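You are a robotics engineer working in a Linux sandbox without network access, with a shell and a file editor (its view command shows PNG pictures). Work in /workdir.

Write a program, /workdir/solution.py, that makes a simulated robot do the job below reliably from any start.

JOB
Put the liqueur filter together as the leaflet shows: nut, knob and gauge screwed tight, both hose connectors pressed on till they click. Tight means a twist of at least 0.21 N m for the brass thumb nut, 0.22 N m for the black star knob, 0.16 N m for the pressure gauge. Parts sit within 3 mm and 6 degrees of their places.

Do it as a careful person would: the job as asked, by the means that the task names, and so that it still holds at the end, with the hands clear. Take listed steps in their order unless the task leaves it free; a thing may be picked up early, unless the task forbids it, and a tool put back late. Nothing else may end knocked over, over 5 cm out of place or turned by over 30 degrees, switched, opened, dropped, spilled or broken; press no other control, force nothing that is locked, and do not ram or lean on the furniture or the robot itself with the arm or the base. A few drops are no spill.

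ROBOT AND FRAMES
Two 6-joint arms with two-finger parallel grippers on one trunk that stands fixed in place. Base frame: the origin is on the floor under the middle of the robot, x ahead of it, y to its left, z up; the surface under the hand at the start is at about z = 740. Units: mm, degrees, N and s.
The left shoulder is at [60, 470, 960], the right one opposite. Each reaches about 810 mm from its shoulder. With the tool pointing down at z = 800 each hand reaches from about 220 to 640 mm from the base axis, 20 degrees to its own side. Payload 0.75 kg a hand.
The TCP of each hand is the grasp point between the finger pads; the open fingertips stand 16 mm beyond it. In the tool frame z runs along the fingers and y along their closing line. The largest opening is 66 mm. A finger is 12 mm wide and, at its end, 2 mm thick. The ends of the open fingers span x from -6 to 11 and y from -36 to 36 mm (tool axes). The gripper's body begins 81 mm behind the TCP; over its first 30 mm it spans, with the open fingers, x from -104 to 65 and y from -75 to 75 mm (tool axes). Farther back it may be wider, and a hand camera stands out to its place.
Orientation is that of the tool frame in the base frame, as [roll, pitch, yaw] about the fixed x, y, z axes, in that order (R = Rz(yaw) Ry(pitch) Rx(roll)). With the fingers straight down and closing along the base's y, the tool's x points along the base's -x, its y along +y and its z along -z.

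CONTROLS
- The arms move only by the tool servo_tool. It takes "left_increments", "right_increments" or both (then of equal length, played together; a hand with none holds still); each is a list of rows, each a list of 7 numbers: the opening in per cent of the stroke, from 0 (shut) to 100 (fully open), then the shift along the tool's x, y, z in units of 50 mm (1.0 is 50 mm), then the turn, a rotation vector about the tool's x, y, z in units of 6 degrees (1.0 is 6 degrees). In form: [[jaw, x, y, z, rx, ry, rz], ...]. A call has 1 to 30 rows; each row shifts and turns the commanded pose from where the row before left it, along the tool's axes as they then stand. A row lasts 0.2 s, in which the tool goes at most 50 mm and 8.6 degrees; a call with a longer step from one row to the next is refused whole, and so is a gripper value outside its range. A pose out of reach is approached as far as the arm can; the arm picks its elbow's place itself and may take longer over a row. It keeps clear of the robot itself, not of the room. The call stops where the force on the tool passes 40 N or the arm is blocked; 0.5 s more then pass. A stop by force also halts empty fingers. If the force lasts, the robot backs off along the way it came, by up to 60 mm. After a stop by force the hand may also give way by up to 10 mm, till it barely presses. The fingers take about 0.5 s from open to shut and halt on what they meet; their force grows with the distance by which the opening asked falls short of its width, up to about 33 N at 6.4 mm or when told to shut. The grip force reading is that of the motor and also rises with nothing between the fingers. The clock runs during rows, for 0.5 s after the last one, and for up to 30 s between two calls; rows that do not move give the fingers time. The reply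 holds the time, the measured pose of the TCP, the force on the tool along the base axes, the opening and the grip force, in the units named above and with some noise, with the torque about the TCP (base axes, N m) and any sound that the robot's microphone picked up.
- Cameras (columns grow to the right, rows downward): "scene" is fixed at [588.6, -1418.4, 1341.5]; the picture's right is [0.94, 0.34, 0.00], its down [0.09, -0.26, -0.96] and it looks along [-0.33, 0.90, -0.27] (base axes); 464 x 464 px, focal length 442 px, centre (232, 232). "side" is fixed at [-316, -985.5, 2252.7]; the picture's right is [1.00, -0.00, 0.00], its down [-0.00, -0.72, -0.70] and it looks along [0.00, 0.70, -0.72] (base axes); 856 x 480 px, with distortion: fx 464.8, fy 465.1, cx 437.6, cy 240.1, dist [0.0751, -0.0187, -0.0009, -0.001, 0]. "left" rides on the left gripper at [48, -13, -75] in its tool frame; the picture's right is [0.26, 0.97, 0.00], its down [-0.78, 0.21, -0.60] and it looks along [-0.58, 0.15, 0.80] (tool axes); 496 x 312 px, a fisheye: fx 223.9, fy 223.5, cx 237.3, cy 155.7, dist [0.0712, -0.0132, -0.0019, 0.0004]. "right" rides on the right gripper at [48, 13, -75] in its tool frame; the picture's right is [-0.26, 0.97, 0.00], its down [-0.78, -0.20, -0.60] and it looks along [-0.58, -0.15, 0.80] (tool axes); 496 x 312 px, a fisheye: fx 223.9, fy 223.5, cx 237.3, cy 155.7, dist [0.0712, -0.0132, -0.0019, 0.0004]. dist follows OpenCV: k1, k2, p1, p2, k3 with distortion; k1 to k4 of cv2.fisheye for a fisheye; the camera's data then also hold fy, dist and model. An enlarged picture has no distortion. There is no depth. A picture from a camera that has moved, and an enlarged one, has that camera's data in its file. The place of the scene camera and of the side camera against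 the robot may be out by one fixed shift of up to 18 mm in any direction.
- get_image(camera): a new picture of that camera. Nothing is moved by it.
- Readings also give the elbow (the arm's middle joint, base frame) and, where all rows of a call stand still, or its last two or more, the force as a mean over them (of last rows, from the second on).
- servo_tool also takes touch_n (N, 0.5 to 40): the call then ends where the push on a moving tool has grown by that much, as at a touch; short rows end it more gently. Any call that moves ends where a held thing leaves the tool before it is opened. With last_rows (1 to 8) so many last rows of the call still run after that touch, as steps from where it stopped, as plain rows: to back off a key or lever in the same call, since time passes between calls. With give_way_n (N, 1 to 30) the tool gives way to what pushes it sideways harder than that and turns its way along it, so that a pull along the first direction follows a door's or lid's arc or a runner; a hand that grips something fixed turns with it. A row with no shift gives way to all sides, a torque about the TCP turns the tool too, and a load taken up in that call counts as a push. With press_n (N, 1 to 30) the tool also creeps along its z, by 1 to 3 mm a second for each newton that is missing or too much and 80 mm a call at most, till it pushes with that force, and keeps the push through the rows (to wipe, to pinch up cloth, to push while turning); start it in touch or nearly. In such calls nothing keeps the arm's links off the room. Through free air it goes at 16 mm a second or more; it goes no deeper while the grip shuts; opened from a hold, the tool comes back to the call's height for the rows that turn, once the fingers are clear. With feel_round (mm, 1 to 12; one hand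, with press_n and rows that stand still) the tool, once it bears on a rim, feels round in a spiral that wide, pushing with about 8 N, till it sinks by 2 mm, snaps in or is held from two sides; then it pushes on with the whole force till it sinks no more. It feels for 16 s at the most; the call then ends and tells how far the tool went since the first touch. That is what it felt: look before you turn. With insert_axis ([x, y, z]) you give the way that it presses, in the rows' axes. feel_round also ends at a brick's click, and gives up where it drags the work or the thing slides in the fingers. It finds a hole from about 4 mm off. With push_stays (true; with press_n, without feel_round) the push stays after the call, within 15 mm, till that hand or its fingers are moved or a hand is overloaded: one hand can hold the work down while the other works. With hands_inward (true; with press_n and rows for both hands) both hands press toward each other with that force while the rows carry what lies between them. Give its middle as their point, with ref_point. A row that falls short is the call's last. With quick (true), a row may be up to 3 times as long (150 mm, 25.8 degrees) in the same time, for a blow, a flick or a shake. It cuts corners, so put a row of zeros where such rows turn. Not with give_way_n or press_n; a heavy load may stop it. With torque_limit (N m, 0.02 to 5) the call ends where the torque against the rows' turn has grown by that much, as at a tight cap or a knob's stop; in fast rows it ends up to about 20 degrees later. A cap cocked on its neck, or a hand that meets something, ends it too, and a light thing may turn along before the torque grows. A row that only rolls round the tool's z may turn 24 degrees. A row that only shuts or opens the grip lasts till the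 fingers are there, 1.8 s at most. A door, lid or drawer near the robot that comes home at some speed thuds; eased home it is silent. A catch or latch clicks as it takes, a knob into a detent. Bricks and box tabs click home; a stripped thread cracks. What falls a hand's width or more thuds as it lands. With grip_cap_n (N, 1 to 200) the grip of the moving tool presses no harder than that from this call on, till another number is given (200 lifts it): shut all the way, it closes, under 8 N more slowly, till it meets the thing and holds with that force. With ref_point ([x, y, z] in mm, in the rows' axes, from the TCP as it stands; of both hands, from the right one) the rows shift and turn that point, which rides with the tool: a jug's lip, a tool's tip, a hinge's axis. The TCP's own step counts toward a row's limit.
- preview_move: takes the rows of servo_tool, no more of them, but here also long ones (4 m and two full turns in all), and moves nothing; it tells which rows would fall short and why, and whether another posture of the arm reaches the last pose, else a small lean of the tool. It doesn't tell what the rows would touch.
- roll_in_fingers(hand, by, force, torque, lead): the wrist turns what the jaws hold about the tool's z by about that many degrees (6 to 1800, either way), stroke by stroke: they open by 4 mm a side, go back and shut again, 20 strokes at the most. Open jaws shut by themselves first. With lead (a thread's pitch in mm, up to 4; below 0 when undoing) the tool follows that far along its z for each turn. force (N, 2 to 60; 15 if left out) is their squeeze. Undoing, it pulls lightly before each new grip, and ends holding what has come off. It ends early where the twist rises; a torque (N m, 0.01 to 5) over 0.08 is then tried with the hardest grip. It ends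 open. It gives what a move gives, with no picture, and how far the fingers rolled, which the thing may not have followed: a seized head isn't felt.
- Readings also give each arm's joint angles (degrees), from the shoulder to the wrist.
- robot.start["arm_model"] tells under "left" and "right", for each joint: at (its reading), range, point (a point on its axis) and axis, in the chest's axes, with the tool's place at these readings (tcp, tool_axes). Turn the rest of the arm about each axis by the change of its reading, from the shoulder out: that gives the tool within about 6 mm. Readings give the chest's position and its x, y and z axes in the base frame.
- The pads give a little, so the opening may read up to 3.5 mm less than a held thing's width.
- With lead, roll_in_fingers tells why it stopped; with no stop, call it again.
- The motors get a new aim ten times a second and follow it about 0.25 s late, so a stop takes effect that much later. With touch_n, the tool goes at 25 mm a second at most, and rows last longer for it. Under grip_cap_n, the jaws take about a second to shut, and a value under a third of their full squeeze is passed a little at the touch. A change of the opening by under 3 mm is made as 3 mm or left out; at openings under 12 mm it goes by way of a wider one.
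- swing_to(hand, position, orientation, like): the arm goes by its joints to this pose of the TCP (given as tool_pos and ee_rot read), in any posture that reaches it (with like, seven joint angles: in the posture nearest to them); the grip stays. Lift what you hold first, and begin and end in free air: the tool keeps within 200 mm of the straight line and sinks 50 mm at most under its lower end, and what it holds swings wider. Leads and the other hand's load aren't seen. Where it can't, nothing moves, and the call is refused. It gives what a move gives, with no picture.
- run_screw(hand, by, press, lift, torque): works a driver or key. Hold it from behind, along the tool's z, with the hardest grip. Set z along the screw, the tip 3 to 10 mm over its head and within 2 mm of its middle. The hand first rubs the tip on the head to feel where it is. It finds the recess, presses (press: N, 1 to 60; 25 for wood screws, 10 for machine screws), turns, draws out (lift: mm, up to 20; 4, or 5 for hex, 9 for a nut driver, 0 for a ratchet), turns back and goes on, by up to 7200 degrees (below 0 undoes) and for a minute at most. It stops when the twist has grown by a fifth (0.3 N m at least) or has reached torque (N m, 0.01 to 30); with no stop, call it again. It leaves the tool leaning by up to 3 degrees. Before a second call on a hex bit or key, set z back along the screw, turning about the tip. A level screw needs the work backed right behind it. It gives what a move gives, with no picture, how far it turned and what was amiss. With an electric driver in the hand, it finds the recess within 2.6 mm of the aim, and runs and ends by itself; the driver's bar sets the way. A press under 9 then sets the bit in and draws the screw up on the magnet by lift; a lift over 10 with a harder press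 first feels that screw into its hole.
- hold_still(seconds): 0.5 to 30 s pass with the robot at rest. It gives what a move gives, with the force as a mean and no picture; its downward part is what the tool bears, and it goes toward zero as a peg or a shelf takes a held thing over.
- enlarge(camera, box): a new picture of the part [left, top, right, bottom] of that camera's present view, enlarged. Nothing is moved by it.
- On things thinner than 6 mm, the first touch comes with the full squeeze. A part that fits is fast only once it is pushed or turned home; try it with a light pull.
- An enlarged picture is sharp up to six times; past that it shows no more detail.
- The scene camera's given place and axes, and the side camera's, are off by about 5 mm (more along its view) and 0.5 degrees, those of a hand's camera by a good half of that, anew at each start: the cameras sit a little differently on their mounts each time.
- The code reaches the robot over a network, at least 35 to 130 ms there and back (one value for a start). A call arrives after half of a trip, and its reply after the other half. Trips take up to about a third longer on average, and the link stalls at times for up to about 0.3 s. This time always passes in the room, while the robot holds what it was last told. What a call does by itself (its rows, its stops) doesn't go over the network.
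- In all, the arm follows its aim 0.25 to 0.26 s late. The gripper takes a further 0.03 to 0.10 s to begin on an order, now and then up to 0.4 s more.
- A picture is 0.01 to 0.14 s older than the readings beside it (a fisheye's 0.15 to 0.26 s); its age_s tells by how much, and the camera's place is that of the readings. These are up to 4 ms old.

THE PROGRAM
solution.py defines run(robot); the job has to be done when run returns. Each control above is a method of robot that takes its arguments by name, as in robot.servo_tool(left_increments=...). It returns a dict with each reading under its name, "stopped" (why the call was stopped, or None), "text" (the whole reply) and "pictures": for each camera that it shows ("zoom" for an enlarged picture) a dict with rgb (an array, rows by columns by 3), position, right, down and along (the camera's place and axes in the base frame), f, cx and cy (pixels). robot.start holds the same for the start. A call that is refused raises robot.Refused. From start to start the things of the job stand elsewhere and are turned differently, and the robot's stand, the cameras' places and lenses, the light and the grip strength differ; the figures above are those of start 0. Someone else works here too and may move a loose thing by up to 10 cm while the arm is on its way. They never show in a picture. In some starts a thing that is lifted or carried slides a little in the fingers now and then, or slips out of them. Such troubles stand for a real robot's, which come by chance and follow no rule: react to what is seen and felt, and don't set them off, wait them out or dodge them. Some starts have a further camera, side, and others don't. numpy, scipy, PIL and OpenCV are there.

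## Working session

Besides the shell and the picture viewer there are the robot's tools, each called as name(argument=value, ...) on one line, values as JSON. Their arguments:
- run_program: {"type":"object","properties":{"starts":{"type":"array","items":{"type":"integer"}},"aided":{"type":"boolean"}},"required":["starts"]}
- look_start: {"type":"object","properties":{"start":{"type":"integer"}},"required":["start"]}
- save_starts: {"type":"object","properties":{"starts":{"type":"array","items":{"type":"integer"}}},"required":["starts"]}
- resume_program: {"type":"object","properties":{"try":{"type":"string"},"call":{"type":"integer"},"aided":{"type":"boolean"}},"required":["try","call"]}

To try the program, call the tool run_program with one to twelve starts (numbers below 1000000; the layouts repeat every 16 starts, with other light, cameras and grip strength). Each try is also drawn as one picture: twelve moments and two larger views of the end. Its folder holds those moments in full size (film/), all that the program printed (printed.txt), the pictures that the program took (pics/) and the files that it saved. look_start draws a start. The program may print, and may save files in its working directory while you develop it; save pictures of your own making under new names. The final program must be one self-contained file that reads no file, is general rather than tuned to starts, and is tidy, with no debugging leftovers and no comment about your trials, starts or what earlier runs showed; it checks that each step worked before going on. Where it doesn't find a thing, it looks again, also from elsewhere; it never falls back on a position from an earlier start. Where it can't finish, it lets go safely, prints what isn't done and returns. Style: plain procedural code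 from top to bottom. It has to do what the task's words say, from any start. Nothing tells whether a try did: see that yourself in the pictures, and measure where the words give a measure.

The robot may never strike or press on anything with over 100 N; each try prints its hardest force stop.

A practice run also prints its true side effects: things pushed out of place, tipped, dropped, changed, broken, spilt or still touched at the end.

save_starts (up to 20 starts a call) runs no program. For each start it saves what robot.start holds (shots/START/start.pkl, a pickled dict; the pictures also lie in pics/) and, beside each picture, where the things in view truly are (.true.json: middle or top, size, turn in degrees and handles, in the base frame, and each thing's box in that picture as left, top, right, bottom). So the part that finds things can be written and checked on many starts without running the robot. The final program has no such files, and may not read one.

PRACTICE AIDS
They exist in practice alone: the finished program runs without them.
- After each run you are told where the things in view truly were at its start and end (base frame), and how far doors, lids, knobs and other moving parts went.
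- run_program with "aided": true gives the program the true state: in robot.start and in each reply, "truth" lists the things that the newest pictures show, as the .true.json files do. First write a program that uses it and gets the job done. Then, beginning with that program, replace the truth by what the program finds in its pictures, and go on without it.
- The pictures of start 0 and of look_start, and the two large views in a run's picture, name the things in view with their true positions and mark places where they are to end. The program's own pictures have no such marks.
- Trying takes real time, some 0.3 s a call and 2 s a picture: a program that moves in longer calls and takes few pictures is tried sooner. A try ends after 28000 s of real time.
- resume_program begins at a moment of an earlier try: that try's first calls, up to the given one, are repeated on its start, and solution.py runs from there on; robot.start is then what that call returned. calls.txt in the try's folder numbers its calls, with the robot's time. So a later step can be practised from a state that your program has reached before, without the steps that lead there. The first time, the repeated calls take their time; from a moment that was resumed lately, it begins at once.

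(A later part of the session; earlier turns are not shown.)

```bash
cd /workdir/dev; cat src/s5_parts.py src/s6_plan.py
```

```text
# ---------------------------------------------------------------- the loose parts

BOARD, LOOK, LET_GO = 9.0, 65.0, 9.0
BOARDS = [((125, 120), []), ((125, 85), [(x, y) for x in (-82, 82) for y in (-40, 40)])]


def lathe(rims, walls, solids):
    """A round part's edges: rims (z, radius), walls (z0, z1, r0, r1) and solids (z0, z1, radius)."""
    return shape_of([(0, 0, *rim) for rim in rims], [(0, 0, *wall) for wall in walls], (), [(0, 0, *s) for s in solids])


def knob_shape():
    shape = lathe((), (), [(5.9, 17.8, 17.1), (17.8, 20.8, 14.4)])
    lobes = 1 + 0.05 * np.cos(np.radians(36 * np.arange(60)))
    rims = [circle(r * lobes, z, 60) for z, r in ((5.9, 18.05), (17.8, 18.0), (20.8, 15.2))]
    shape.points = np.vstack(rims)
    shape.tangents = np.vstack([unit(np.roll(rim, -1, 0) - np.roll(rim, 1, 0)) for rim in rims])
    return shape


def washer_skin(height, inner, outer):
    faces = [(z, inner + share * (outer - inner), facing, None) for z, facing in ((height, 90), (0, -90)) for share in (0.3, 0.75)]
    return faces + [(height / 2, outer, 0, None)]


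# bulk: round sections (z0, z1, radius). skin: rings (z, radius, upward slant of the normal, colour if not the part's own).
# signs: patches of colour that give it away (colour, height over the table, radius, z in the part).
# holds: (z, width, offset from the axis, least and most lean, cost). drops: by how much it may be let go above its place.
# regrip: z and width of the hold by which it is screwed or pressed home. tight: the twist that it needs.
RING = Bag(name="ring", shape=lathe([(7.5, 29.6), (8, 24.3), (0.5, 23.65)], [], []), bulk=[(0, 8, 30)],
           skin=washer_skin(8, 24, 30), signs=[(None, 12, 30, 4)], two_sided=True, drops=range(6, 17, 2),
           holds=[(z, 6, side * 27, 0, 50, cost) for z, cost in ((6.5, 0), (8.0, 1), (9.5, 4)) for side in (1, -1)])
DISC = Bag(name="disc", shape=lathe([(9.7, 21.8), (0.3, 21.8), (10, 6.45)], [(1, 9, 21.85, 21.85)], [(0, 9.7, 21.75)]), bulk=[(0, 10, 22)],
           skin=washer_skin(10, 6.4, 22), signs=[(None, 15, 22, 7)], two_sided=True, drops=range(2, 71, 6),
           holds=[(6.5, 44, 0, 0, 50, 0), (8.0, 44, 0, 0, 50, 0.5), (9.5, 44, 0, 0, 50, 2)])
NUT = Bag(name="nut", shape=lathe([(13, 15.6), (13, 6.3), (0.7, 16)], [(1, 12, 16, 16)], [(0, 12.8, 15.7)]), bulk=[(0, 13, 16)],
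          skin=washer_skin(13, 6.4, 16), signs=[(None, 17, 16, 9)], two_sided=True, drops=(4,),
          holds=[(7.5, 32, 0, 0, 50, 0), (10.0, 32, 0, 0, 50, 0.5)], regrip=(10.0, 32), tight=0.21)
BELL = Bag(name="bell", shape=lathe([(110.5, 14), (110.55, 3.6), (95.3, 14), (92.95, 28.55), (90, 28.6), (4.5, 28.65), (0, 28.5)],
                                    [(96, 110, 14, 14), (5, 89, 28.5, 28.5)], [(90, 110.5, 14), (90, 92.95, 28.55)]),
           bulk=[(0, 93, 28.6), (93, 111, 14)],
           skin=[(111, 10, 90, "steel"), (107, 14, 0, "steel"), (100, 14, 0, "steel"), (94, 19, 75, "steel"), (92, 26, 60, "steel")]
           + [(z, 28.6, 0, "glass") for z in (16, 36, 56, 76)] + [(2.5, 28.6, 0, "steel")],
           signs=[("steel", 104, 28, 96), ("glass", 34, 32, 48)], two_sided=False, drops=(0,),
           holds=[(103.0, 28, 0, 0, 30, 0), (105.5, 28, 0, 0, 60, 0.5), (62.0, 57, 0, 55, 135, 3)])
KNOB = Bag(name="knob", shape=knob_shape(), bulk=[(0, 6, 13), (6, 21, 19)],
           skin=[(21, 6, 90, None), (21, 14, 80, None), (16, 18, 0, None), (8, 18, 0, None), (5.7, 16, -90, None), (0, 8, -90, "brass")],
           signs=[(None, 22, 18, 14)], two_sided=False, drops=(3,),
           holds=[(12.0, 35.5, 0, 0, 135, 0), (15.0, 35.5, 0, 0, 50, 0.5)], regrip=(14.0, 36.5), tight=0.22)
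GAUGE = Bag(name="gauge", shape=lathe([(31.8, 17.75), (31.1, 19.45), (15.5, 19.9), (0, 9.9)], [(15.5, 30, 19.85, 19.85), (0, 15, 9.9, 9.9)],
                                      [(15.5, 31.1, 19.6), (0, 15.5, 9.9)]), bulk=[(0, 15, 10), (15, 32, 20)],
            skin=[(32, 9, 90, "steel"), (32, 16.5, 90, "steel"), (32, 18, 90, "steel"), (25, 20, 5, "steel"), (3, 10, -25, "brass"), (9, 10, -35, "brass")],
            signs=[("white", 36, 19, 30), ("brass", 24, 10, 6)], two_sided=False, drops=(2,),
            holds=[(23.0, 40, 0, 0, 135, 0), (27.0, 40, 0, 0, 60, 0.5)], regrip=(24.0, 40), tight=0.16)
PLUG = Bag(name="plug", shape=lathe([(0, 10.9), (0, 7.1), (22, 8), (45, 4.0), (45, 2.9)],
                                    [(0, 19, 10.9, 10.9), (19, 22, 10.9, 8), (24, 31, 5.3, 4.1), (31, 38, 5.3, 4.1), (38, 45, 5.3, 4.1)],
                                    [(0, 19, 10.9), (19, 22, 8), (22, 45, 4.1)]), bulk=[(0, 20, 11), (20, 45, 5)],
           skin=[(2, 10.9, 0, None), (10, 10.9, 0, None), (17, 10.9, 0, None), (21, 8.5, 60, None)] + [(z, 4, 0, "steel") for z in (28, 35, 42)],
           signs=[(None, 18, 12, 10)], two_sided=False, drops=(0,),
           holds=[(11.0, 22, 0, 0, 135, 0), (14.0, 22, 0, 0, 65, 0.5)], regrip=(28.0, 10))


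def list_parts():
    """The parts in the leaflet's order, each with its place on the base and the height from which it goes on."""
    rows = [("red seal ring", RING, "coral", (0, 0, PLATE + 2), ROD_TOP + 12)]
    for k, colour in enumerate(("sky", "brown", "sky", "yellow", "sky", "white", "sky")):
        name = "blue spacer disc" if colour == "sky" else colour + " filter pad"
        rows.append((name, DISC, colour, (0, 0, BOSS + 10 * k), ROD_TOP + 12))
    rows += [("brass thumb nut", NUT, "brass", (0, 0, BOSS + 70), ROD_TOP + 12),
             ("clear filter bell", BELL, "steel", (0, 0, PLATE + 10), ROD_TOP + 12),
             ("black star knob", KNOB, "black", (0, 0, PLATE + 121), ROD_TOP + 12),
             ("pressure gauge", GAUGE, "white", (*STUD, PLATE + 2), PLATE + 35)]
    rows += [(colour + " hose connector", PLUG, colour, (*NIPPLE[colour], PLATE + 2), PLATE + 35) for colour in NIPPLE]
    return [Bag(name=name, kind=kind, colour=colour, place=np.array(place, float), hover=hover, T=None, near=None, fitted=False, shunned=[])
            for name, kind, colour, place, hover in rows]
# ---------------------------------------------------------------- room to move

def surface(bulk):
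    """Points all over a stack of round sections (z0, z1, radius)."""
    rings = [circle(r, z, 3 + r) for z0, z1, r in bulk for z in np.linspace(z0, z1, int(2 + (z1 - z0) / 7))]
    return np.vstack(rings + [circle(r / 2, z1, 5) for _, z1, r in bulk if r > 9])


def flat_blocks():
    """The boards and the base's plate, each as its pose, half length, half width and height."""
    return [(board.T, *board.half, BOARD) for board in S.boards] + ([] if S.base is None else [(S.base, 90, 57.5, PLATE)])


def surroundings(without=None):
    """What the hands have to keep off: points on the parts and on the pins and pegs, and blocks."""
    points = [carry(part.T, surface(part.kind.bulk)) for part in S.parts if part is not without and part.T is not None]
    points += [carry(board.T, surface([(BOARD, BOARD + 9, 3.5)]) + [x, y, 0]) for board in S.boards for x, y in board.pegs]
    blocks = flat_blocks() + [(upright([-40, 0, TABLE]), 215, 580, 95)]
    if any(part.T is None and part.kind is BELL for part in S.parts):
        blocks.append((upright([450, 0, TABLE]), 260, 900, ROD_TOP + 5))
    if S.base is not None:
        blocks += [(S.base @ pose(about_z(way), 0), 21.3, 8.8, BOSS) for way in range(0, 180, 45)]
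        points.append(carry(S.base, surface([(BOSS, SHOULDER, 4.8), (SHOULDER, ROD_TOP, 2.7)])))
        points += [carry(S.base, surface([(PLATE + 4, PLATE + 12, 4.7)]) + [x, y, 0]) for x, y in (STUD, *NIPPLE.values())]
    return Bag(points=np.vstack(points + [np.zeros((0, 3))]), blocks=blocks)


def outside(*overs):
    """Distance from a box, given by how far a point lies beyond each pair of its faces."""
    return np.sqrt(sum(np.maximum(over, 0) ** 2 for over in overs)) + np.minimum(np.maximum.reduce(overs), 0)


def off_hand(arm, p, inner, outer):
    """Distance of points (tool frame) from the hand, with the fingers anywhere between two openings."""
    x, y, z = p[..., 0], abs(p[..., 1]), p[..., 2]
    back = 16 - z
    finger = outside(abs(back - 48) - 48, 0.94 * (abs(x - 2) - np.clip(6 + 0.365 * back, 6, 30)),
                     np.maximum(inner / 2 - y, 0.96 * (y - outer / 2 - np.clip(2.5 + 0.28 * back, 2.5, 22))))
    rail = outside(abs(x) - 21, y - 75, abs(z + 94) - 13)
    wrist = outside(abs(x + 10) - 45, y - 35, abs(z + 175) - 70)
    camera = length(p - np.float32([53, -14.5 * arm.side, -82])) - 12.5
    stalk = outside(abs(x - 35) - 15, y - 18, abs(z + 92) - 6)
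    dummy = outside(abs(0.906 * (x + 87.4) - 0.423 * (z + 115)) - 21, y - 21, abs(0.423 * (x + 87.4) + 0.906 * (z + 115)) - 12)
    return np.minimum.reduce([finger, rail, wrist, camera, stalk, dummy])


def hand_points(arm, inner, outer):
    """Points along the hand's edges."""
    points = [[2 + a * min(6 + 0.365 * back, 30), b * y, 16 - back] for back in (0, 4, 9, 15, 24, 40, 63)
              for y in (inner / 2, outer / 2 + 2.5 + 0.28 * back) for a in (1, -1) for b in (1, -1)]
    points += [[x, y, z] for x in (21, -21) for y in (-75, -38, 0, 38, 75) for z in (-81, -107)]
    points += [[x, y, z] for x, z in ((-101.5, -96), (-111.5, -117), (35, -150), (35, -235), (-45, -235)) for y in (-21, 21)]
    return np.vstack([points, [53, -14.5 * arm.side, -82] + 12.5 * unit([[1, 0, 0], [1, 0, 0.5], [1, 0, 1], [0.5, 0, 1], [0, 0, 1]])])


def off_blocks(room, p):
    high, short = p[..., 2] - TABLE, np.interp(p[..., 1], GRID[0, :, 1], S.back) - 6 - p[..., 0]
    gaps = [high, outside(short, high - 92), np.maximum(short, 0.45 * high + 0.9 * short), 740 - p[..., 0]]
    for T, half_x, half_y, top in room.blocks:
        local = (p - T[:3, 3]) @ T[:3, :3]
        gaps.append(outside(abs(local[..., 0]) - half_x, abs(local[..., 1]) - half_y, local[..., 2] - top))
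    return np.minimum.reduce(gaps)


def clearance(arm, room, poses, inner, outer):
    """The least gap around the hand at each pose. Fingertips may come closer to a flat top than the rest."""
    edges = hand_points(arm, inner, outer)
    gaps = (off_blocks(room, carry(poses, edges)) + np.clip(edges[:, 2] / 8 + 1, -4, 3)).min(-1)
    centres = backed(poses, 70)[:, :3, 3]
    low, high = centres.min(0) - 150, centres.max(0) + 150
    near = room.points[((room.points > low) & (room.points < high)).all(1)]
    if len(near):
        gaps = np.minimum(gaps, off_hand(arm, carry(inverse(poses), near).astype(np.float32), inner, outer).min(-1))
    return gaps


def path_cost(arm, room, path, inner, outer, least=4.0):
    """Rates several candidate paths at once; path holds one stack of poses for each of their stations."""
    joints = joints_for(arm, np.array(path))
    cost = strain(joints).max(0) + np.where(np.ptp(joints, axis=0)[:, 3:].max(1) > 60, np.inf, 0)
    gaps = np.full(len(cost), np.inf)
    for poses in path:
        live = np.isfinite(cost) & (gaps >= least)
        if live.any():
            gaps[live] = np.minimum(gaps[live], clearance(arm, room, poses[live], inner, outer))
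    return np.where(gaps >= least, cost + (np.maximum(11 - gaps, 0) / 4.5) ** 2, np.inf)


def load_clearance(room, kind, poses):
    """The least gap around a carried part at each of its poses."""
    gaps = off_blocks(room, carry(poses, surface(kind.bulk))).min(-1)
    if len(room.points):
        local = carry(inverse(poses), room.points)
        for z0, z1, r in kind.bulk:
            gaps = np.minimum(gaps, outside(length(local[..., :2]) - r, abs(local[..., 2] - (z0 + z1) / 2) - (z1 - z0) / 2).min(-1))
    return gaps


def travel(arm, goal, **options):
    """Goes to a pose in free air by the joints, arching as high over the things on the table as is needed."""
    room, start, end = surroundings(arm.held), arm.q, joints_for(arm, goal)
    share = np.linspace(0, 1, 201)[:, None]
    best = None
    for lift in (0, 4, 8, 13, 19, 26, 34):
        ramp = min(0.3, lift / (2 * lift + abs(end - start)[:3].max() + 1e-6)) + 1e-6
        path = (start + (end - start) * np.clip((share - 0.7 * ramp) / (1 - 1.4 * ramp), 0, 1)
                + lift * np.clip(np.minimum(share, 1 - share) / ramp, 0, 1) * [0, -1, 0.55, 0, 0.3, 0])
        path = np.clip(path, np.minimum(JOINT_LOW, np.minimum(start, end)), np.maximum(JOINT_HIGH, np.maximum(start, end)))
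        poses = forward(arm, path[::4] + arm.fix[:6])
        gaps = clearance(arm, room, poses, arm.width, arm.width)
        if arm.held:
            gaps = np.minimum(gaps, load_clearance(room, arm.held.kind, poses @ arm.G))
        away = [length(poses[:, :3, 3] - poses[k, :3, 3]) for k in (0, -1)]
        spare = (gaps - np.minimum(25, np.minimum(gaps[0] + 0.1 * away[0], gaps[-1] + 0.1 * away[1]) - 4)).min()
        if best is None or spare > best[0]:
            best = spare, path
        if spare >= 0:
            break
    if best[0] < -15:
        raise Trouble("no free way was found for the arm")
    poses, joints, last = forward(arm, best[1]), [], arm.read
    for k in range(1, len(poses)):
        far, wide = gap(last, poses[k + 1]) if k + 1 < len(poses) else (99, 99)
        if far > (30 if arm.held else 38) or wide > 7:
            joints.append(best[1][k])
            last = poses[k]
    return follow(arm, joints, 45.0, **options)


def park(arm):
    goal = pose(pointing(0, 5), [290, 500 * arm.side, 1010])
    if gap(tool(arm), goal)[0] > 40:
        travel(arm, goal, rest=0)


def take_turn(arm):
    """Gets the other hand out of the way."""
    S.busy = other(arm)
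    park(other(arm))
    S.busy = arm


# ---------------------------------------------------------------- choosing grips

HEADINGS = np.arange(0.0, 360.0, 7.5)
DETOUR = 8.0


def grip_at(arm, z, width, lean, aside=0.0, ahead=2.0, cost=0.0):
    """A way to hold a part. G is the part's pose in the tool's frame."""
    R = pointing(0, lean)
    return Bag(arm=arm, G=inverse(pose(R, [0, 0, z] - R @ [ahead, aside * arm.side, 12])), lean=lean, z=z, width=width, cost=cost)


def grips(kind):
    """Ways to hold a part, best first. A camera that looks along a part's axis can't tell its tilt."""
    found = []
    for arm in S.arms:
        for z, width, aside, least, most, cost in kind.holds:
            for lean in np.arange(-most, most + 1, 5.0):
                blind = 0 if kind in (RING, DISC) else 2.5 * np.exp(-((lean + 38) / 25) ** 2)
                if least <= abs(lean) and (abs(lean) < 70 or lean % 15 == 0):
                    found.append(grip_at(arm, z, width, lean, aside, cost=cost + blind + 0.01 * np.clip(lean, 0, 50)))
    return sorted(found, key=lambda grip: grip.cost + abs(grip.lean) / 10)


def around(T, G, headings=HEADINGS):
    """Tool poses that hold a round part at T, from all sides."""
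    return T @ pose(about_z(headings), 0) @ inverse(G)


def best_way(grip, room, poses, stations, openings):
    """The best of several tool poses, each with a path through the stations. Upright and level hands are preferred.

    openings lists by how much the fingers open beyond the part, with the least gap allowed and a cost."""
    tilt = 180 - tilt_of(poses)
    cost = np.where((tilt < 92) & (abs(poses[:, 2, 1]) < 0.6), (tilt / 31) ** 2 + (poses[:, 2, 1] / 0.25) ** 2, np.inf)
    poses, cost, best = poses[np.isfinite(cost)], cost[np.isfinite(cost)], None
    for play, least, extra in openings:
        if len(poses) and (best is None or best.cost > cost.min() + extra + 2):
            opening = min(grip.width + play, STROKE)
            total = path_cost(grip.arm, room, stations(poses), grip.width - 2, opening, least) + cost + extra
            if total.min() < (best.cost if best else np.inf):
                best = Bag(T=poses[total.argmin()], cost=total.min(), opening=opening)
    return best


def way_to_take(part, T, grip, room):
    headings = (60 * np.arange(6)[:, None] + [-8, 0, 8]).ravel() if part.kind is KNOB else HEADINGS
    return best_way(grip, room, around(T, grip.G, headings), lambda poses: [backed(poses, back) for back in (0, 12, 30, LOOK)]
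                    + [shifted(poses, up * UP) for up in (20, 55)], ((20, 4, 0), (12, 3, 1.5), (7, 0.5, 4)))


def way_to_put(T, rise, grip, G, room, least=4.0):
    """The best way to lower a held part to T from that far above, let go of it and come back up."""
    return best_way(grip, room, around(T, G), lambda poses: [shifted(poses, up * UP) for up in np.linspace(0, rise, int(2 + rise / 14))],
                    [(LET_GO, least, 0)])


def way_to_fit(part, grip, G, room, least=4.0):
    """As way_to_put, at the part's place on the base; a part on the rod may be let go above its place."""
    x, y, z = part.place
    best = None
    for drop in part.kind.drops:
        if drop == part.kind.drops[0] or z + drop < SHOULDER - 14:
            way = way_to_put(S.base @ upright([x, y, z + drop]), part.hover - z - drop, grip, G, room, least)
            if way and (best is None or way.cost + drop / 25 < best.cost):
                best = Bag(T=way.T, cost=way.cost + drop / 25, drop=drop)
            elif best:
                break
    return best


def turning_arc(arm, room, T, G, width, least):
    """The longest run of headings over which the hand can turn a part at T, keeping that far off other things."""
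    headings = np.arange(0.0, 360.0, 3.0)
    poses = around(T, G, headings)
    cost = path_cost(arm, room, [poses, shifted(poses, -2 * UP), shifted(poses, 15 * UP)], width - 2, width + LET_GO, least)
    q = joints_for(arm, poses)
    linked = np.isfinite(cost + np.roll(cost, 1)) & (abs(q - np.roll(q, 1, 0)).max(1) < 12)
    best, run = (0, 0), 0
    for k in range(2 * len(headings)):
        run = min(run + 1, len(headings) - 1) if linked[k % len(headings)] else 0
        best = max(best, (run, k))
    return 3.0 * best[1] - 3.0 * best[0], 3.0 * best[1]


def cheapest(options, *legs):
    """The grip for which all legs together cost least, with the way for each leg."""
    best = None
    for grip in options:
        ways, cost = [], grip.cost
        for leg in legs:
            if cost < (best.cost if best else np.inf):
                ways.append(leg(grip))
                cost += ways[-1].cost if ways[-1] else np.inf
        if cost < (best.cost if best else np.inf):
            best = Bag(grip=grip, ways=ways, cost=cost, stop=None)
    return best


def remembered(leg):
    known = {}
    return lambda grip: known[id(grip)] if id(grip) in known else known.setdefault(id(grip), leg(grip))


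def free_spots(room, radius):
    """Flat, open places on the table or a board, the handiest for both arms first."""
    spots = GRID[::3, ::3].reshape(-1, 3).copy()
    space = CELL * cv2.distanceTransform(np.pad(np.uint8(S.bare), 1), cv2.DIST_L2, 5)[1:-1:3, 1:-1:3].ravel() - 10
    for T, half_x, half_y, top in flat_blocks():
        local = abs(carry(inverse(T), spots))
        beyond = outside(local[:, 0] - half_x, local[:, 1] - half_y)
        if top == BOARD:
            spots[beyond < 0, 2] += BOARD
            beyond = np.where(abs(beyond) > radius + 6, 40 + abs(beyond), 0)
        space = np.minimum(space, beyond)
    space = np.minimum(space, length(spots[:, None, :2] - room.points[::4, :2]).min(1))
    reach = np.max([length(spots[:, :2] - arm.shoulder[:2]) for arm in S.arms], axis=0)
    cost = np.where((space > radius + 16) & (spots[:, 0] > 260) & (reach < 950), reach - 2 * np.minimum(space - radius, 60), np.inf)
    chosen = []
    for k in np.argsort(cost):
        if np.isfinite(cost[k]) and len(chosen) < 8 and all(length(spots[k] - spot) > 75 for spot in chosen):
            chosen.append(spots[k])
    return chosen


def stops_for(part, room):
    """Poses in which a part may be put down to be taken anew: standing, or if it doesn't stand now, lying any way round."""
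    radius, height = max(r for _, _, r in part.kind.bulk), part.kind.bulk[-1][1]
    stops = [[upright(spot)] for spot in free_spots(room, radius)]
    if part.T[2, 2] < 0.5 and not part.kind.two_sided:
        stops += [[pose(about_z(way) @ about_y(90), spot + radius * UP) @ upright(-height / 2 * UP) for way in range(0, 360, 30)]
                  for spot in free_spots(room, max(radius, 0.45 * height))]
    return stops


def plan_carry(part):
    """How to take a part and where to bring it: to its place, or to a spot from where another grip gets it there."""
    room, options = surroundings(part), grips(part.kind)
    take = remembered(lambda grip: way_to_take(part, part.T, grip, room))
    fit_on = remembered(lambda grip: way_to_fit(part, grip, grip.G, room))
    for grip in options:
        grip.cost += 3 * part.shunned.count((grip.arm.name, grip.lean))
    best = cheapest(options, take, fit_on)
    if best and best.cost < DETOUR + 4:
        return best
    fallback, tried = None, 0
    for stops in stops_for(part, room):
        if tried >= 3:
            break
        worked = False
        for stop in stops:
            second = cheapest([grip for grip in options if abs(grip.lean) <= 90], lambda grip: way_to_take(part, stop, grip, room), fit_on)
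            first = (second or not fallback) and cheapest(options, take, lambda grip: way_to_put(stop, 40, grip, grip.G, room))
            if first:
                first.stop, first.cost = stop, first.cost + (second.cost if second else np.inf) + DETOUR
                fallback, worked = fallback or first, worked or bool(second)
                if second and (not best or first.cost < best.cost):
                    best = first
        tried += worked
    if not (best or fallback):
        raise Trouble("no way was found to take it and bring it to its place")
    return best or fallback
```

```bash
cd /workdir/dev; cat src/s7_find.py
```

```text
# ---------------------------------------------------------------- finding things

# Middle and spread of log(red / green) and log(green / blue), then the range of log(green).
COLOURS = {"sky": (-0.61, -0.47, 0.2, 0.12, 3.5, 6), "blue": (-0.6, -0.75, 0.3, 0.22, 2.5, 6), "red": (1.1, 0.05, 0.35, 0.12, 2.5, 6),
           "coral": (0.8, 0.21, 0.22, 0.1, 3, 6), "brown": (0.315, 0.35, 0.035, 0.06, 3.5, 4.9), "yellow": (0.14, 0.64, 0.06, 0.1, 4, 6),
           "brass": (0.22, 0.9, 0.12, 0.2, 3.3, 6), "white": (0.01, 0.015, 0.055, 0.07, 4.85, 6), "steel": (0.01, 0, 0.07, 0.1, 4, 6),
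           "black": (0, -0.03, 0.12, 0.15, 0, 4.35), "glass": (0, 0.13, 0.06, 0.08, 3.8, 5.1),
           "board": (0.12, 0.26, 0.045, 0.07, 4.4, 6), "table": (0.23, 0.35, 0.055, 0.08, 3.8, 6)}
CELL = 4.0
GRID = np.stack(np.meshgrid(np.arange(170, 780, CELL), np.arange(-680, 680, CELL), TABLE, indexing="ij"), -1)[:, :, 0]


def likeness(tone, colour):
    """From 0 to 1. A channel that is burnt out may truly be somewhat brighter than it shows."""
    u, v, u_spread, v_spread, dark, bright = np.float32(colour).T
    tone_u, tone_v, light, red, green, blue = np.moveaxis(tone, -1, 0)
    off_u, off_v = u - np.clip(u, tone_u - green, tone_u + red), v - np.clip(v, tone_v - blue, tone_v + green)
    lit = np.clip(1 + np.minimum(light - dark, bright - light) / 0.2, 0, 1)
    return lit * np.exp(-0.5 * ((off_u / u_spread) ** 2 + (off_v / v_spread) ** 2))


def tones(pic):
    if pic.tone is None:
        soft = cv2.GaussianBlur(pic.rgb.astype(np.float32), (0, 0), 0.9)
        r, g, b = np.log(soft / pic.arm.tint + 6).transpose(2, 0, 1)
        pic.tone = np.dstack([r - g, g - b, g, 0.12 * np.clip((soft / min(pic.arm.gain, 1) - 244) / 8, 0, 1)])
    return pic.tone


def tones_at(pic, points):
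    """The colours that a picture shows at some points, and whether it shows them at all."""
    uv = pixels(pic, points)
    seen = in_sight(pic, uv)
    at = np.where(seen[..., None], uv, 0).astype(int)
    return tones(pic)[at[..., 1], at[..., 0]], seen


def even_out(arm, data):
    """Sets the gain that brings an unusually dark or bright camera to a middling brightness of the table top."""
    tone, seen = tones_at(develop(arm, data), GRID[20:100:2, 40:300:2])
    if seen.any():
        level = float(np.exp(np.median(tone[seen, 2])))
        arm.gain = (min(max(level, 140), 180) - 6) / max(level - 6, 25)


def colour_map(pics, colours, height):
    """How much of the colours the pictures show over each cell of the table, and how well they see the cell."""
    total, weights, points = 0, 0, GRID + height * UP
    for pic in pics:
        tone, seen = tones_at(pic, points)
        weight = seen * unit(pic.T[:3, 3] - points)[..., 2] ** 5
        total, weights = total + weight * sum(likeness(tone, COLOURS[colour]) for colour in colours), weights + weight
    return np.float32(total / (weights + 0.02)), weights


def colour_fit(pics, part, poses):
    """For each pose: how far the part's colours show where they should, less how far they show beside it."""
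    z, r, slant, names = zip(*part.kind.skin)
    points = np.vstack([circle(radius, level, 12) @ about_z(11 * k) for k, (level, radius) in enumerate(zip(z, r))])
    slant = np.radians(np.repeat(slant, 12))[:, None]
    normals = unit(points * [1, 1, 0]) * np.cos(slant) + UP * np.sin(slant)
    names, which = np.unique(np.repeat([name or part.colour for name in names], 12), return_inverse=True)
    wall = slant[:, 0] == 0
    points, normals, which = (np.concatenate([a, a[wall] + b]) for a, b in ((points, 4 * normals[wall]), (normals, 0), (which, 0)))
    on = np.arange(len(points)) < len(wall)
    groups = np.float32(np.c_[(which[:, None] == np.arange(len(names))) & on[:, None], ~on])
    world, matches, weights = carry(poses, points), 0, 0
    for pic in pics:
        facing = (unit(carry(inverse(poses), pic.T[:3, 3])[:, None] - points) * normals).sum(-1)
        tone, seen = tones_at(pic, world)
        weight = seen * np.where(on, np.clip(2.5 * facing - 0.2, 0, 1), abs(facing) < 0.4)
        matches = matches + (weight * likeness(tone, np.array([COLOURS[name] for name in names])[which])) @ groups
        weights = weights + weight @ groups
    share, say = matches / (weights + 1), np.sqrt(weights[:, :-1])
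    return (share[:, :-1] * say).sum(1) / (say.sum(1) + 0.2) - 0.6 * share[:, -1]


def rested(part, poses):
    """The poses, raised or lowered till the part touches the table, a board or the base."""
    points = carry(poses, np.vstack([circle(r, z, 12) for z0, z1, r in part.kind.bulk for z in (z0, z1)]))
    floor = np.full(points.shape[:-1], TABLE)
    for T, half_x, half_y, top in flat_blocks():
        local = abs(carry(inverse(T), points))
        floor[(local[..., 0] < half_x - 2) & (local[..., 1] < half_y - 2)] = TABLE + top
    return shifted(poses, (floor - points[..., 2]).max(-1)[:, None] * UP)


def middle_of(part, T=None):
    return carry(part.T if T is None else T, [0, 0, part.kind.bulk[-1][1] / 2])


def best_views(pics, part, T, count):
    points = carry(T, surface(part.kind.bulk))
    worth = [in_sight(pic, pixels(pic, points)).mean() ** 2 * unit(pic.T[:3, 3] - points.mean(0))[2] ** 3 for pic in pics]
    return [pics[k] for k in np.argsort(worth)[::-1][:count] if worth[k] > max(0.03, 0.2 * max(worth))]


def off_the_edge(point):
    """The heading that leads away from the nearest edge of a board or of the base."""
    edges = [(abs(outside(*over)), bearing(T[:3, k] * np.sign(local[k])))
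             for T, *half, _ in flat_blocks() for local in [carry(inverse(T), point)]
             for over in [abs(local[:2]) - half] for k in [over.argmax()]]
    return min(edges)[1]


def poses_at(pics, part, seed, anchor):
    """For each way of resting, the pose near a seed that suits the colours in the pictures best."""
    draw, edge = np.random.default_rng(0), off_the_edge(seed)
    ways = [(0, 0, 0, 0), (7, 20, edge, 0.1), (20, 35, edge, 0.1), (7, 35, 0, 1), (180, 180, 0, 0)]
    ways += [(90, 90, way, 0.3) for way in range(0, 360, 30)] * (part.kind is BELL) + [(84, 96, 0, 1), (84, 96, 180, 1)]
    low, high, heading, freedom = np.array(ways, float).T[:, :, None]
    best, each = np.c_[np.tile(seed[:2], (len(ways), 1)), heading, (low + high) / 2], np.arange(len(ways))
    for spread, count in (((4, 4, 60, 8), 50), ((4, 4, 25, 6), 30), ((3, 3, 12, 5), 25), ((2, 2, 8, 4), 25), ((1, 1, 4, 3), 25)):
        x, y, way, tilt = (draw.normal(0, spread, (count, 4)) * (np.arange(count) > 0)[:, None]).T
        trials = np.stack([best[:, :1] + x, best[:, 1:2] + y, best[:, 2:3] + freedom * way, np.clip(best[:, 3:] + tilt, low, high)], -1)
        R = (about_z(trials[..., 2]) @ about_y(trials[..., 3])).reshape(-1, 3, 3)
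        poses = rested(part, pose(R, trials[..., :3].reshape(-1, 3) - anchor * R[..., 2]))
        scores = (colour_fit(pics, part, poses) * steadiness(part, poses)).reshape(len(ways), -1)
        best, poses = trials[each, scores.argmax(1)], poses[count * each + scores.argmax(1)]
    return poses[scores.max(1) > max(0.12, 0.55 * scores.max())]


def levelled(part, poses):
    """The nearest poses in which the part stands or lies flat."""
    R = about_z(bearing(poses[:, :3, 2])) @ about_y(90 * np.round(tilt_of(poses) / 90))
    return rested(part, pose(R, middle_of(part, poses)) @ upright(-part.kind.bulk[-1][1] / 2 * UP))


def steadiness(part, poses):
    """Less than one for poses from which a part would drop flat."""
    above = middle_of(part, rested(part, poses))[:, 2] - middle_of(part, levelled(part, poses))[:, 2]
    on_edge = part.kind.two_sided * (abs(tilt_of(poses) - 90) < 45)
    return np.interp(above, [1.5, 4], [1, 0.65]) * (1 - 0.4 * on_edge)


def end_for_end(part, T):
    """The part turned over, with its widest section left where it is."""
    z0, z1, _ = max(part.kind.bulk, key=lambda section: section[2])
    return T @ pose(about_y(180), [0, 0, z0 + z1])


def fit_part(pics, part, T, spans, doubt):
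    """Fits a part to edges; its merit also takes in the colours."""
    spins = (0, 20, 40) if part.kind is KNOB else (0,)
    seen = max((fit(pics, part.kind.shape, T @ pose(about_z(spin), 0), spans, doubt) for spin in spins), key=lambda seen: seen.score)
    seen.colour = float(colour_fit(pics, part, seen.T[None])[0])
    seen.edges = seen.score * min(1, seen.count / (0.9 * len(part.kind.shape.points) + 20))
    seen.merit = seen.edges * np.sqrt(max(seen.colour, 0))
    return seen


def polish(pics, part, seen, doubt, tries=16):
    """Shakes a fit out of a match with the wrong one of two close edges."""
    draw = np.random.default_rng(0)
    for _ in range(tries):
        jolt = draw.normal(0, np.minimum(doubt, [2, 2, 2, 1.3, 1.3, 1.3]))
        start = shifted(turned(seen.T, from_rotvec(jolt[:3]), middle_of(part, seen.T)), jolt[3:])
        rival = fit_part(pics, part, start, (1.5, 1, 0.7, 0.7), doubt)
        seen = rival if rival.score > seen.score + 0.02 else seen
    return seen


def best_rest(pics, part, starts):
    """The best fit from several starting poses and from others close to the most promising of them."""
    def attempt(T):
        T = end_for_end(part, T) if part.kind.two_sided and T[2, 2] < 0 else T
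        level = abs(T[2, 2]) > 0.9999 or abs(T[2, 2]) < 0.0001
        seen = fit_part(pics, part, T, (4, 3, 2, 1.5), (*[0.5 if level else 4] * 2, 8, 5, 5, 2 if len(pics) > 1 else 0.15 if level else 0.4))
        seen.start, seen.merit = T, seen.merit * steadiness(part, seen.T[None])[0]
        return seen

    draw, height = np.random.default_rng(0), part.kind.bulk[-1][1]
    fits = [max((attempt(T @ upright(along * UP)) for along in ((0, -5, 5) if abs(T[2, 2]) < 0.5 else (0,))), key=lambda seen: seen.merit)
            for T in starts]
    fits = sorted(fits, key=lambda seen: -seen.merit)[:4]
    for k, seen in enumerate(fits):
        for n in range(9 if 0.08 < fits[0].merit < 2.5 * seen.merit else 0):
            T, centre = fits[k].T, middle_of(part, fits[k].T)
            if abs(seen.start[2, 2]) > 0.9999:
                T = turned(T, swing(T[:3, 2], seen.start[:3, 2]), centre)
            elif abs(T[2, 2]) > 0.5:
                T = turned(T, from_rotvec(draw.normal(0, 8, 3)), centre)
            elif n % 3 == 0:
                T = end_for_end(part, T)
            else:
                T = turned(T, about_z(draw.normal(0, 4)), centre) @ upright(draw.normal(0, 0.06 * height) * UP)
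            T = shifted(T, draw.normal(0, 2.5 if n else 0, 3))[None]
            T = (levelled if part.kind is BELL and n % 4 < 3 else rested)(part, T)[0]
            fits[k] = max(fits[k], attempt(T), key=lambda seen: seen.merit)
            if fits[k].score > 0.6:
                break
    return max(fits, key=lambda seen: seen.merit)


def search(pics, part, near=None, seeds=4):
    """The places on the table where the pictures show such a part, the best first."""
    found, far = [], CELL * length(np.indices((41, 41)).T - 20.0)
    wood, weights = colour_map(pics, ["table", "board"], 4)
    shown = np.float32(weights > 0.02)
    for colour, height, radius, anchor in part.kind.signs:
        share, _ = colour_map(pics, [colour or part.colour], height)
        inside, beside = far < radius + 1, (far > radius + 4) & (far < radius + 16)
        ring = np.float32((far > radius + 12) & (far < radius + 45))
        on_table = np.clip((cv2.filter2D(shown * (wood > 0.2), -1, ring) + 20) / (cv2.filter2D(shown, -1, ring) + 30) / 0.6, 0, 1)
        on_table *= np.where(GRID[..., 0] > S.back - 14, 0.6, 1)
        response = cv2.filter2D(share, -1, inside / inside.sum() - beside / beside.sum()) * on_table
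        if near is not None:
            response *= length(GRID[..., :2] - near[:2]) < 150
        for _ in range(seeds):
            cell = np.unravel_index(response.argmax(), response.shape)
            if response[cell] < 0.08:
                break
            response *= length(GRID - GRID[cell]) > radius + 12
            views = best_views(pics, part, upright(GRID[cell] + (height - anchor) * UP), 3)
            starts = poses_at(views, part, GRID[cell], anchor) if views else []
            if len(starts):
                seen = best_rest(views, part, starts)
                if part.kind is BELL and seen.merit > 0.05:
                    seen = polish(views, part, seen, (0.5, 0.5, 3, 3, 3, 2 if len(views) > 1 else 0.2))
                seen.merit *= on_table[cell] * min(1, seen.score / 0.42) ** 2
                found.append(seen)
    return sorted(found, key=lambda seen: -seen.merit)


def cover(pics, points):
    """Blots a known thing out of the pictures."""
    for pic in pics:
        local = carry(inverse(pic.T), points)
        if local[:, 2].min() > 10:
            hull = cv2.convexHull(np.clip(project(pic, local), -3000, 3000).astype(np.int32))
            pic.covered = cv2.fillConvexPoly(pic.covered.astype(np.uint8), hull, 1) > 0


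def cover_part(pics, part, T):
    for section in part.kind.bulk:
        cover(pics, carry(T, surface([section])))


def cover_known(pics, without=None):
    cover(pics, carry(S.base, surface([(PLATE, ROD_TOP, 6)])))
    cover(pics, carry(S.base, circle(23, BOSS, 16)))
    for x, y in NIPPLE.values():
        cover(pics, carry(S.base, circle(16, PLATE, 16) + [x, y, 0]))
    for part in S.parts:
        if part is not without and part.T is not None:
            cover_part(pics, part, part.T)


def find_boards(pics):
    """The two boards, by their paler wood and then by their edges."""
    S.boards = []
    pale = colour_map(pics, ["board"], BOARD)[0] - colour_map(pics, ["table"], BOARD)[0]
    for (half_x, half_y), pegs in BOARDS:
        best, offsets = None, CELL * (np.indices((91, 91)).transpose(1, 2, 0) - 45.0)
        for yaw in range(-88, 90, 4):
            local = abs(offsets @ about_z(yaw)[:2, :2])
            kernel = (local[..., 0] < half_x) & (local[..., 1] < half_y)
            response = cv2.filter2D(pale, -1, kernel / kernel.sum(), borderType=cv2.BORDER_CONSTANT)
            if best is None or response.max() > best[0]:
                best = response.max(), pose(about_z(yaw), GRID.reshape(-1, 3)[response.argmax()])
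        if best[0] > 0.15:
            corners = [(x * half_x, y * half_y, BOARD) for x, y in ((-1, -1), (1, -1), (1, 1), (-1, 1))]
            shape = shape_of(lines=[(corners[k - 1], corners[k]) for k in range(4)])
            views = sorted(pics, key=lambda pic: length(pic.T[:3, 3] - best[1][:3, 3]))[:8]
            T = fit(views, shape, best[1], (8, 6, 4, 3, 2), (0.01, 0.01, 4, 8, 8, 0.01)).T
            S.boards.append(Bag(T=T, half=(half_x, half_y), pegs=pegs))
            local = abs(carry(inverse(T), GRID))
            pale[(local[..., 0] < half_x) & (local[..., 1] < half_y)] = -1


def map_table(pics, least):
    """Where the table is bare, and how far back the leaflet and other things of at least that many cells across begin."""
    wood, weights = colour_map(pics, ["table", "board"], 2)
    S.bare = cv2.medianBlur(np.uint8((wood > 0.3) | (weights < 0.02) & (GRID[..., 0] > 330)), 5) > 0
    clutter = cv2.morphologyEx(np.uint8(~S.bare), cv2.MORPH_OPEN, np.ones((least, least), np.uint8))
    clutter[(GRID[..., 0] < 540) | (abs(GRID[..., 1]) > 620)] = 0
    clutter[-8:] = 1
    _, labels = cv2.connectedComponents(clutter)
    near_edge = S.bare[GRID[:, 0, 0] < 400].mean(0) > 0.2
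    back, y = np.where(near_edge, GRID[(labels == labels[-1, 0]).argmax(0), 0, 0], 750), GRID[0, :, 1]
    S.back = (back + abs(y[:, None] - y)).min(1)


def adopt(part, found):
    """Takes the best find that isn't another known part for the part."""
    for seen in found:
        centre = middle_of(part, seen.T)
        if seen.merit > 0.18 and all(length(middle_of(known) - centre) > 18 for known in S.parts if known.T is not None):
            part.T = rested(part, seen.T[None])[0]
            return True
    return False


def spot_parts(pics):
    """Looks for all parts whose places aren't known."""
    cover_known(pics)
    for kind in (BELL, PLUG, RING, KNOB, NUT, DISC, GAUGE):
        for colour in COLOURS:
            missing = [part for part in S.parts if part.kind is kind and part.colour == colour and part.T is None]
            found = search(pics, missing[0], seeds=len(missing) + 3) if missing else []
            for part in missing:
                if adopt(part, found):
                    cover_part(pics, part, part.T)


def overlook():
    """Enlarged pictures of the whole table, from both hands."""
    pics = []
    for arm in S.arms[::-1]:
        take_turn(arm)
        for T in lookouts(arm):
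            travel(arm, T)
            pics += [develop(arm, S.robot.enlarge(camera=arm.name, box=[u, 0, u + 200, 200])["pictures"]["zoom"]) for u in (40, 236)]
    return pics


def survey(pics):
    find_boards(pics)
    map_table(pics, 17)
    spot_parts(pics)
    cover(pics, carry(S.base, [[x, y, z] for x in (-92, 92) for y in (-60, 60) for z in (0, PLATE)]))
    map_table(pics, 5)
```

```bash
cd /workdir/dev; cat src/s8_carry.py
```

```text
# ---------------------------------------------------------------- taking and bringing a part

def body(part, T=None):
    return carry(part.T if T is None else T, surface(part.kind.bulk))


def move_base(T):
    S.base = base_pose(*T[:2, 3], bearing(T[:, 0]))
    for part in S.parts:
        if part.fitted:
            part.T = S.base @ upright(part.at)


def rise(arm, by, pace=25.0):
    """Straight up, or as far up as the arm gets."""
    here = tool(arm)
    for share in (1, 0.75, 0.5, 0.25):
        if slack(joints_for(arm, shifted(here, share * by * UP))) > -2:
            return glide(arm, shifted(here, share * by * UP), pace)


def leave(arm):
    """Takes the open hand away by the freer way: upward, or back along the fingers."""
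    here, room = tool(arm), surroundings()
    paths = [shifted(here, np.outer((12, 25, 45, LOOK), way)) for way in (-here[:3, 2], UP)]
    paths = [path[slack(joints_for(arm, path)) > -2] for path in paths]
    paths = [path for path in paths if len(path)]
    if paths:
        glide(arm, max(paths, key=lambda path: clearance(arm, room, path, arm.width, arm.width).min() + len(path))[-1], 20)


def lift_clear(arm, by):
    """Lifts the held part, right off the rod if it is on it."""
    local = carry(inverse(S.base), (tool(arm) @ arm.G)[:3, 3])
    rise(arm, max(by, ROD_TOP + 14 - local[2]) if length(local[:2]) < 30 else by, 15)


def look_round(part, near):
    """Looks for a part round about a place, from two sides. Tells whether it is there."""
    marks, pics = np.array([[near[0] + dx, near[1] + dy, TABLE] for dx in (-100, 0, 100) for dy in (-100, 0, 100)]), []
    for _ in range(2):
        arm = look_down_on(marks, 230, S.arms, [pic.T[:3, 3] for pic in pics])
        if arm:
            pics.append(closeup(arm, marks, 25))
    cover_known(pics)
    return bool(pics) and adopt(part, search(pics, part, near))


def find_again(part, near):
    """Looks for a part where it was last seen, then all over the table, then closely at whatever is most like it."""
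    part.T, part.near = None, near
    if near is None or not look_round(part, near):
        pics = overlook()
        cover_known(pics)
        found = search(pics, part, seeds=6)
        if not (adopt(part, found) or any(look_round(part, middle_of(part, seen.T)) for seen in found[:3])):
            raise Trouble("it was not found")


def look_closely(arm, part):
    """The part's pose as the hand sees it from close by, if it is still there."""
    def sharpened(starts):
        doubt = (0.5, 0.5, 3, 3, 3, 1.5)
        return polish([pic], part, fit_part([pic], part, best_rest([pic], part, starts).T, (1.5, 1, 0.7), doubt), doubt)

    pic = closeup(arm, body(part), 14)
    cover_known([pic], part)
    level = levelled(part, part.T[None])
    known = level if angle(part.T[:3, 2], level[0, :3, 2]) < (7 if part.kind is BELL else 4) else rested(part, part.T[None])
    seen = sharpened(known)
    others = [rested(part, end_for_end(part, known[0])[None])] if abs(part.T[2, 2]) < 0.5 else []
    if seen.score < 0.6:
        others.append(poses_at([pic], part, middle_of(part), part.kind.bulk[-1][1] / 2))
    for starts in others:
        rival = sharpened(starts) if len(starts) else seen
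        seen = rival if rival.merit > 1.2 * seen.merit and rival.score > 0.9 * seen.score else seen
    sure = seen.merit > 0.18 or seen.merit > 0.1 and seen.score > 0.36 or seen.edges > 0.45 and not part.kind.two_sided
    return seen.T if sure else None


def holding(arm, grip):
    return grip.width - 5.5 < arm.width < grip.width + 4.5 and arm.width > 1.2


def look_in_hand(arm):
    """Measures how the held part sits between the fingers."""
    part = arm.held
    pic = closeup(arm, body(part, tool(arm) @ arm.G), 10)
    pic.T, centre = eye(arm), np.array([2.0, 0, 12])
    starts = [shifted(turned(arm.G, about_y(tip), centre), [x, 0, z]) for tip, x, z in
              ((0, 0, 0), (0, 3, 0), (0, -3, 0), (0, 0, 4), (10, 0, 0), (-10, 0, 0), (22, 0, 0), (-22, 0, 0))]
    best, doubt = None, (4, 5, 4, 3, 2, 2) if part.kind is RING else (1, 5, 1, 3, 1, 1.5)
    for G in starts:
        seen = fit_part([pic], part, G, (3, 2, 1.5, 1, 0.7), doubt)
        if best is None or seen.merit > best.merit * 1.05:
            best = seen
    best = polish([pic], part, best, doubt)
    if best.merit > 0.1:
        arm.G = best.T
    return best.merit > 0.1


def let_go(arm, up):
    arm.held = None
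    set_jaw(arm, arm.width + 1.5 + LET_GO)
    rise(arm, up)


def nearest_turn(T, G, like, step=1.0):
    """The tool pose that holds a part at T and is most like a given one."""
    poses = around(T, G, np.arange(0, 360, step))
    return poses[(poses[:, :3, :3] * like[:3, :3]).sum((1, 2)).argmax()]


def close_in(part, grip, way):
    """Brings the open fingers round a part, looking twice on the way. Tells whether it still was where it had been."""
    arm, goal, before = grip.arm, way.T, part.T
    take_turn(arm)
    arm.jaw = way.opening
    travel(arm, backed(goal, LOOK), rest=3)
    for back in (18, 0):
        now = look_closely(arm, part)
        if now is None or length(middle_of(part, now) - middle_of(part, before)) > 9 or angle(now[:3, 2], before[:3, 2]) > 9:
            glide(arm, backed(goal, LOOK))
            part.T = now
            if now is None:
                find_again(part, middle_of(part, before))
            return False
        part.T = now
        goal = shifted(nearest_turn(now, grip.G, goal, 60 if part.kind is KNOB else 1), -1.3 * (part.kind in (RING, DISC)) * now[:3, 2])
        if slack(joints_for(arm, goal)) < -2:
            part.shunned.append((arm.name, grip.lean))
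            leave(arm)
            return False
        glide(arm, backed(goal, back), 25 if back else 7, rest=3)
    settle(arm, goal, 1.0, high=1.2)
    return True


def take(part):
    """Picks a part up. Gives the plan for carrying it."""
    for _ in range(7):
        if part.T is None:
            find_again(part, part.near)
        plan = plan_carry(part)
        grip, arm = plan.grip, plan.grip.arm
        if not close_in(part, grip, plan.ways[0]):
            continue
        set_jaw(arm, 0, 4)
        if holding(arm, grip):
            arm.held, arm.clamp, arm.G = part, arm.width, inverse(tool(arm)) @ part.T
            arm.G[1, 3] = grip.G[1, 3]
            glide(arm, shifted(tool(arm), 12 * UP), 6, free=False)
            lift_clear(arm, 43)
            look_in_hand(arm)
            return plan
        set_jaw(arm, plan.ways[0].opening)
        leave(arm)
        part.shunned.append((arm.name, grip.lean))
    raise Trouble("it could not be picked up")


def viewpoint_near(arm, T):
    """A pose like T from which the base shows past the fingers and what they hold."""
    view = photo(arm)
    if arm.held:
        cover_part([view], arm.held, view.tool @ arm.G)
    shifts = np.vstack([circle(far, up, 1 + far / 8) for far in range(0, 200, 28) for up in (0, 30)])
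    poses, room = shifted(T, shifts), surroundings(arm.held)
    marks = carry(S.base, [[x, y, PLATE] for x in (-88, -60, 0, 60, 88) for y in (-55, -28, 55)])
    cost = 12 * np.maximum(0.75 - clear_view(arm, poses, marks, view), 0) + length(shifts) / 70 + strain(joints_for(arm, poses))
    cost += 20 * (clearance(arm, room, poses, arm.width, arm.width) < 10)
    if arm.held:
        cost += 20 * (load_clearance(room, arm.held.kind, poses @ arm.G) < 8)
    return poses[cost.argmin()]


def sight_base(arm):
    """The base's pose as the hand sees it from where it is, if it is still there."""
    pic = closeup(arm, carry(S.base, [[x, y, PLATE] for x in (-90, 90) for y in (-58, 58)]))
    for part in S.parts:
        if part.T is not None or part is arm.held:
            cover_part([pic], part, tool(arm) @ arm.G if part is arm.held else part.T)
    shape = base_shape(True, S.stack, S.bell_on)
    seen = fit([pic], shape, S.base, (5, 3, 2, 1.5, 1, 0.7), (0.3, 0.3, 1.5, 4, 4, 1.0))
    if seen.score < 0.3 or seen.count < 25:
        return None
    move_base(seen.T)
    return seen.T


def lower(arm, goal, touch, pace=4.0):
    """Goes down to a pose till something is felt. Tells how far short of it the hand stays."""
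    for _ in range(3):
        before = tool(arm)[2, 3]
        stopped = glide(arm, goal, pace, free=False, touch_n=touch)
        if not stopped or before - tool(arm)[2, 3] < 1.0:
            break
    return tool(arm)[2, 3] - goal[2, 3]


def put_down(arm, stop=None):
    """Puts the held part down: as planned if that can be done, else wherever there is room."""
    part, room = arm.held, surroundings(arm.held)
    grip = Bag(arm=arm, width=arm.clamp + 1.5)
    for stop in [stop] * (stop is not None) + [part.T] + sum(stops_for(part, room), []):
        way = way_to_put(shifted(stop, 3 * UP), 40, grip, arm.G, room, 1.5)
        if way:
            travel(arm, shifted(way.T, 40 * UP))
            glide(arm, shifted(way.T, 5 * UP), 12)
            settle(arm, shifted(way.T, 5 * UP), 1.5)
            lower(arm, shifted(way.T, -5 * UP), 7, 2)
            part.T = stop
            return let_go(arm, 45)
    raise Trouble("no way was found to put it down")


def hover(arm, grip):
    """Brings the held part over its place. Gives the tool's pose for each height of the part there, and the drop."""
    part = arm.held
    way = way_to_fit(part, grip, arm.G, surroundings(part), 1.5)
    if way is None:
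        return None
    x, y, z = part.place
    over = shifted(way.T, (part.hover - z - way.drop) * UP)
    travel(arm, viewpoint_near(arm, over), rest=3)
    base = sight_base(arm)
    if base is None:
        raise Trouble("the base is gone")
    travel(arm, over)
    look_in_hand(arm)
    level = nearest_turn(base @ upright([x, y, 0]), arm.G, way.T)
    return Bag(at=lambda height: shifted(level, height * base[:3, 2]), drop=way.drop, base=base)


def height(arm, site):
    """How high the held part is over the base's underside."""
    return carry(inverse(site.base), (tool(arm) @ arm.G)[:3, 3])[2]


def astray(arm, site, mouth=0.0):
    """How far the held part's hole, at that height in the part, is beside the line of its pin."""
    return length(carry(inverse(site.base) @ tool(arm) @ arm.G, mouth * UP)[:2] - arm.held.place[:2])


def line_up(arm, site, z, mouth=0.0, within=0.7):
    """Comes down to a height with the held part's hole on the line of its pin.

    A shoulder that turns back sticks for a while and throws the hand off, so the last steps only go down."""
    point = carry(arm.G, mouth * UP)
    for _ in range(2):
        if height(arm, site) > z + 13 or astray(arm, site, mouth) > 4 or gap(tool(arm), site.at(z))[1] > 1.8:
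            glide(arm, site.at(z + 8), 10)
    steer(arm, point, carry(site.at(z), point), 2.0, tries=2)
    for _ in range(5):
        if height(arm, site) > z + 1.2 and arm.force[2] < 10:
            creep(arm, -np.clip(height(arm, site) - z, 3, 6) * UP)
    steer(arm, point, carry(site.at(z), point), within)
```

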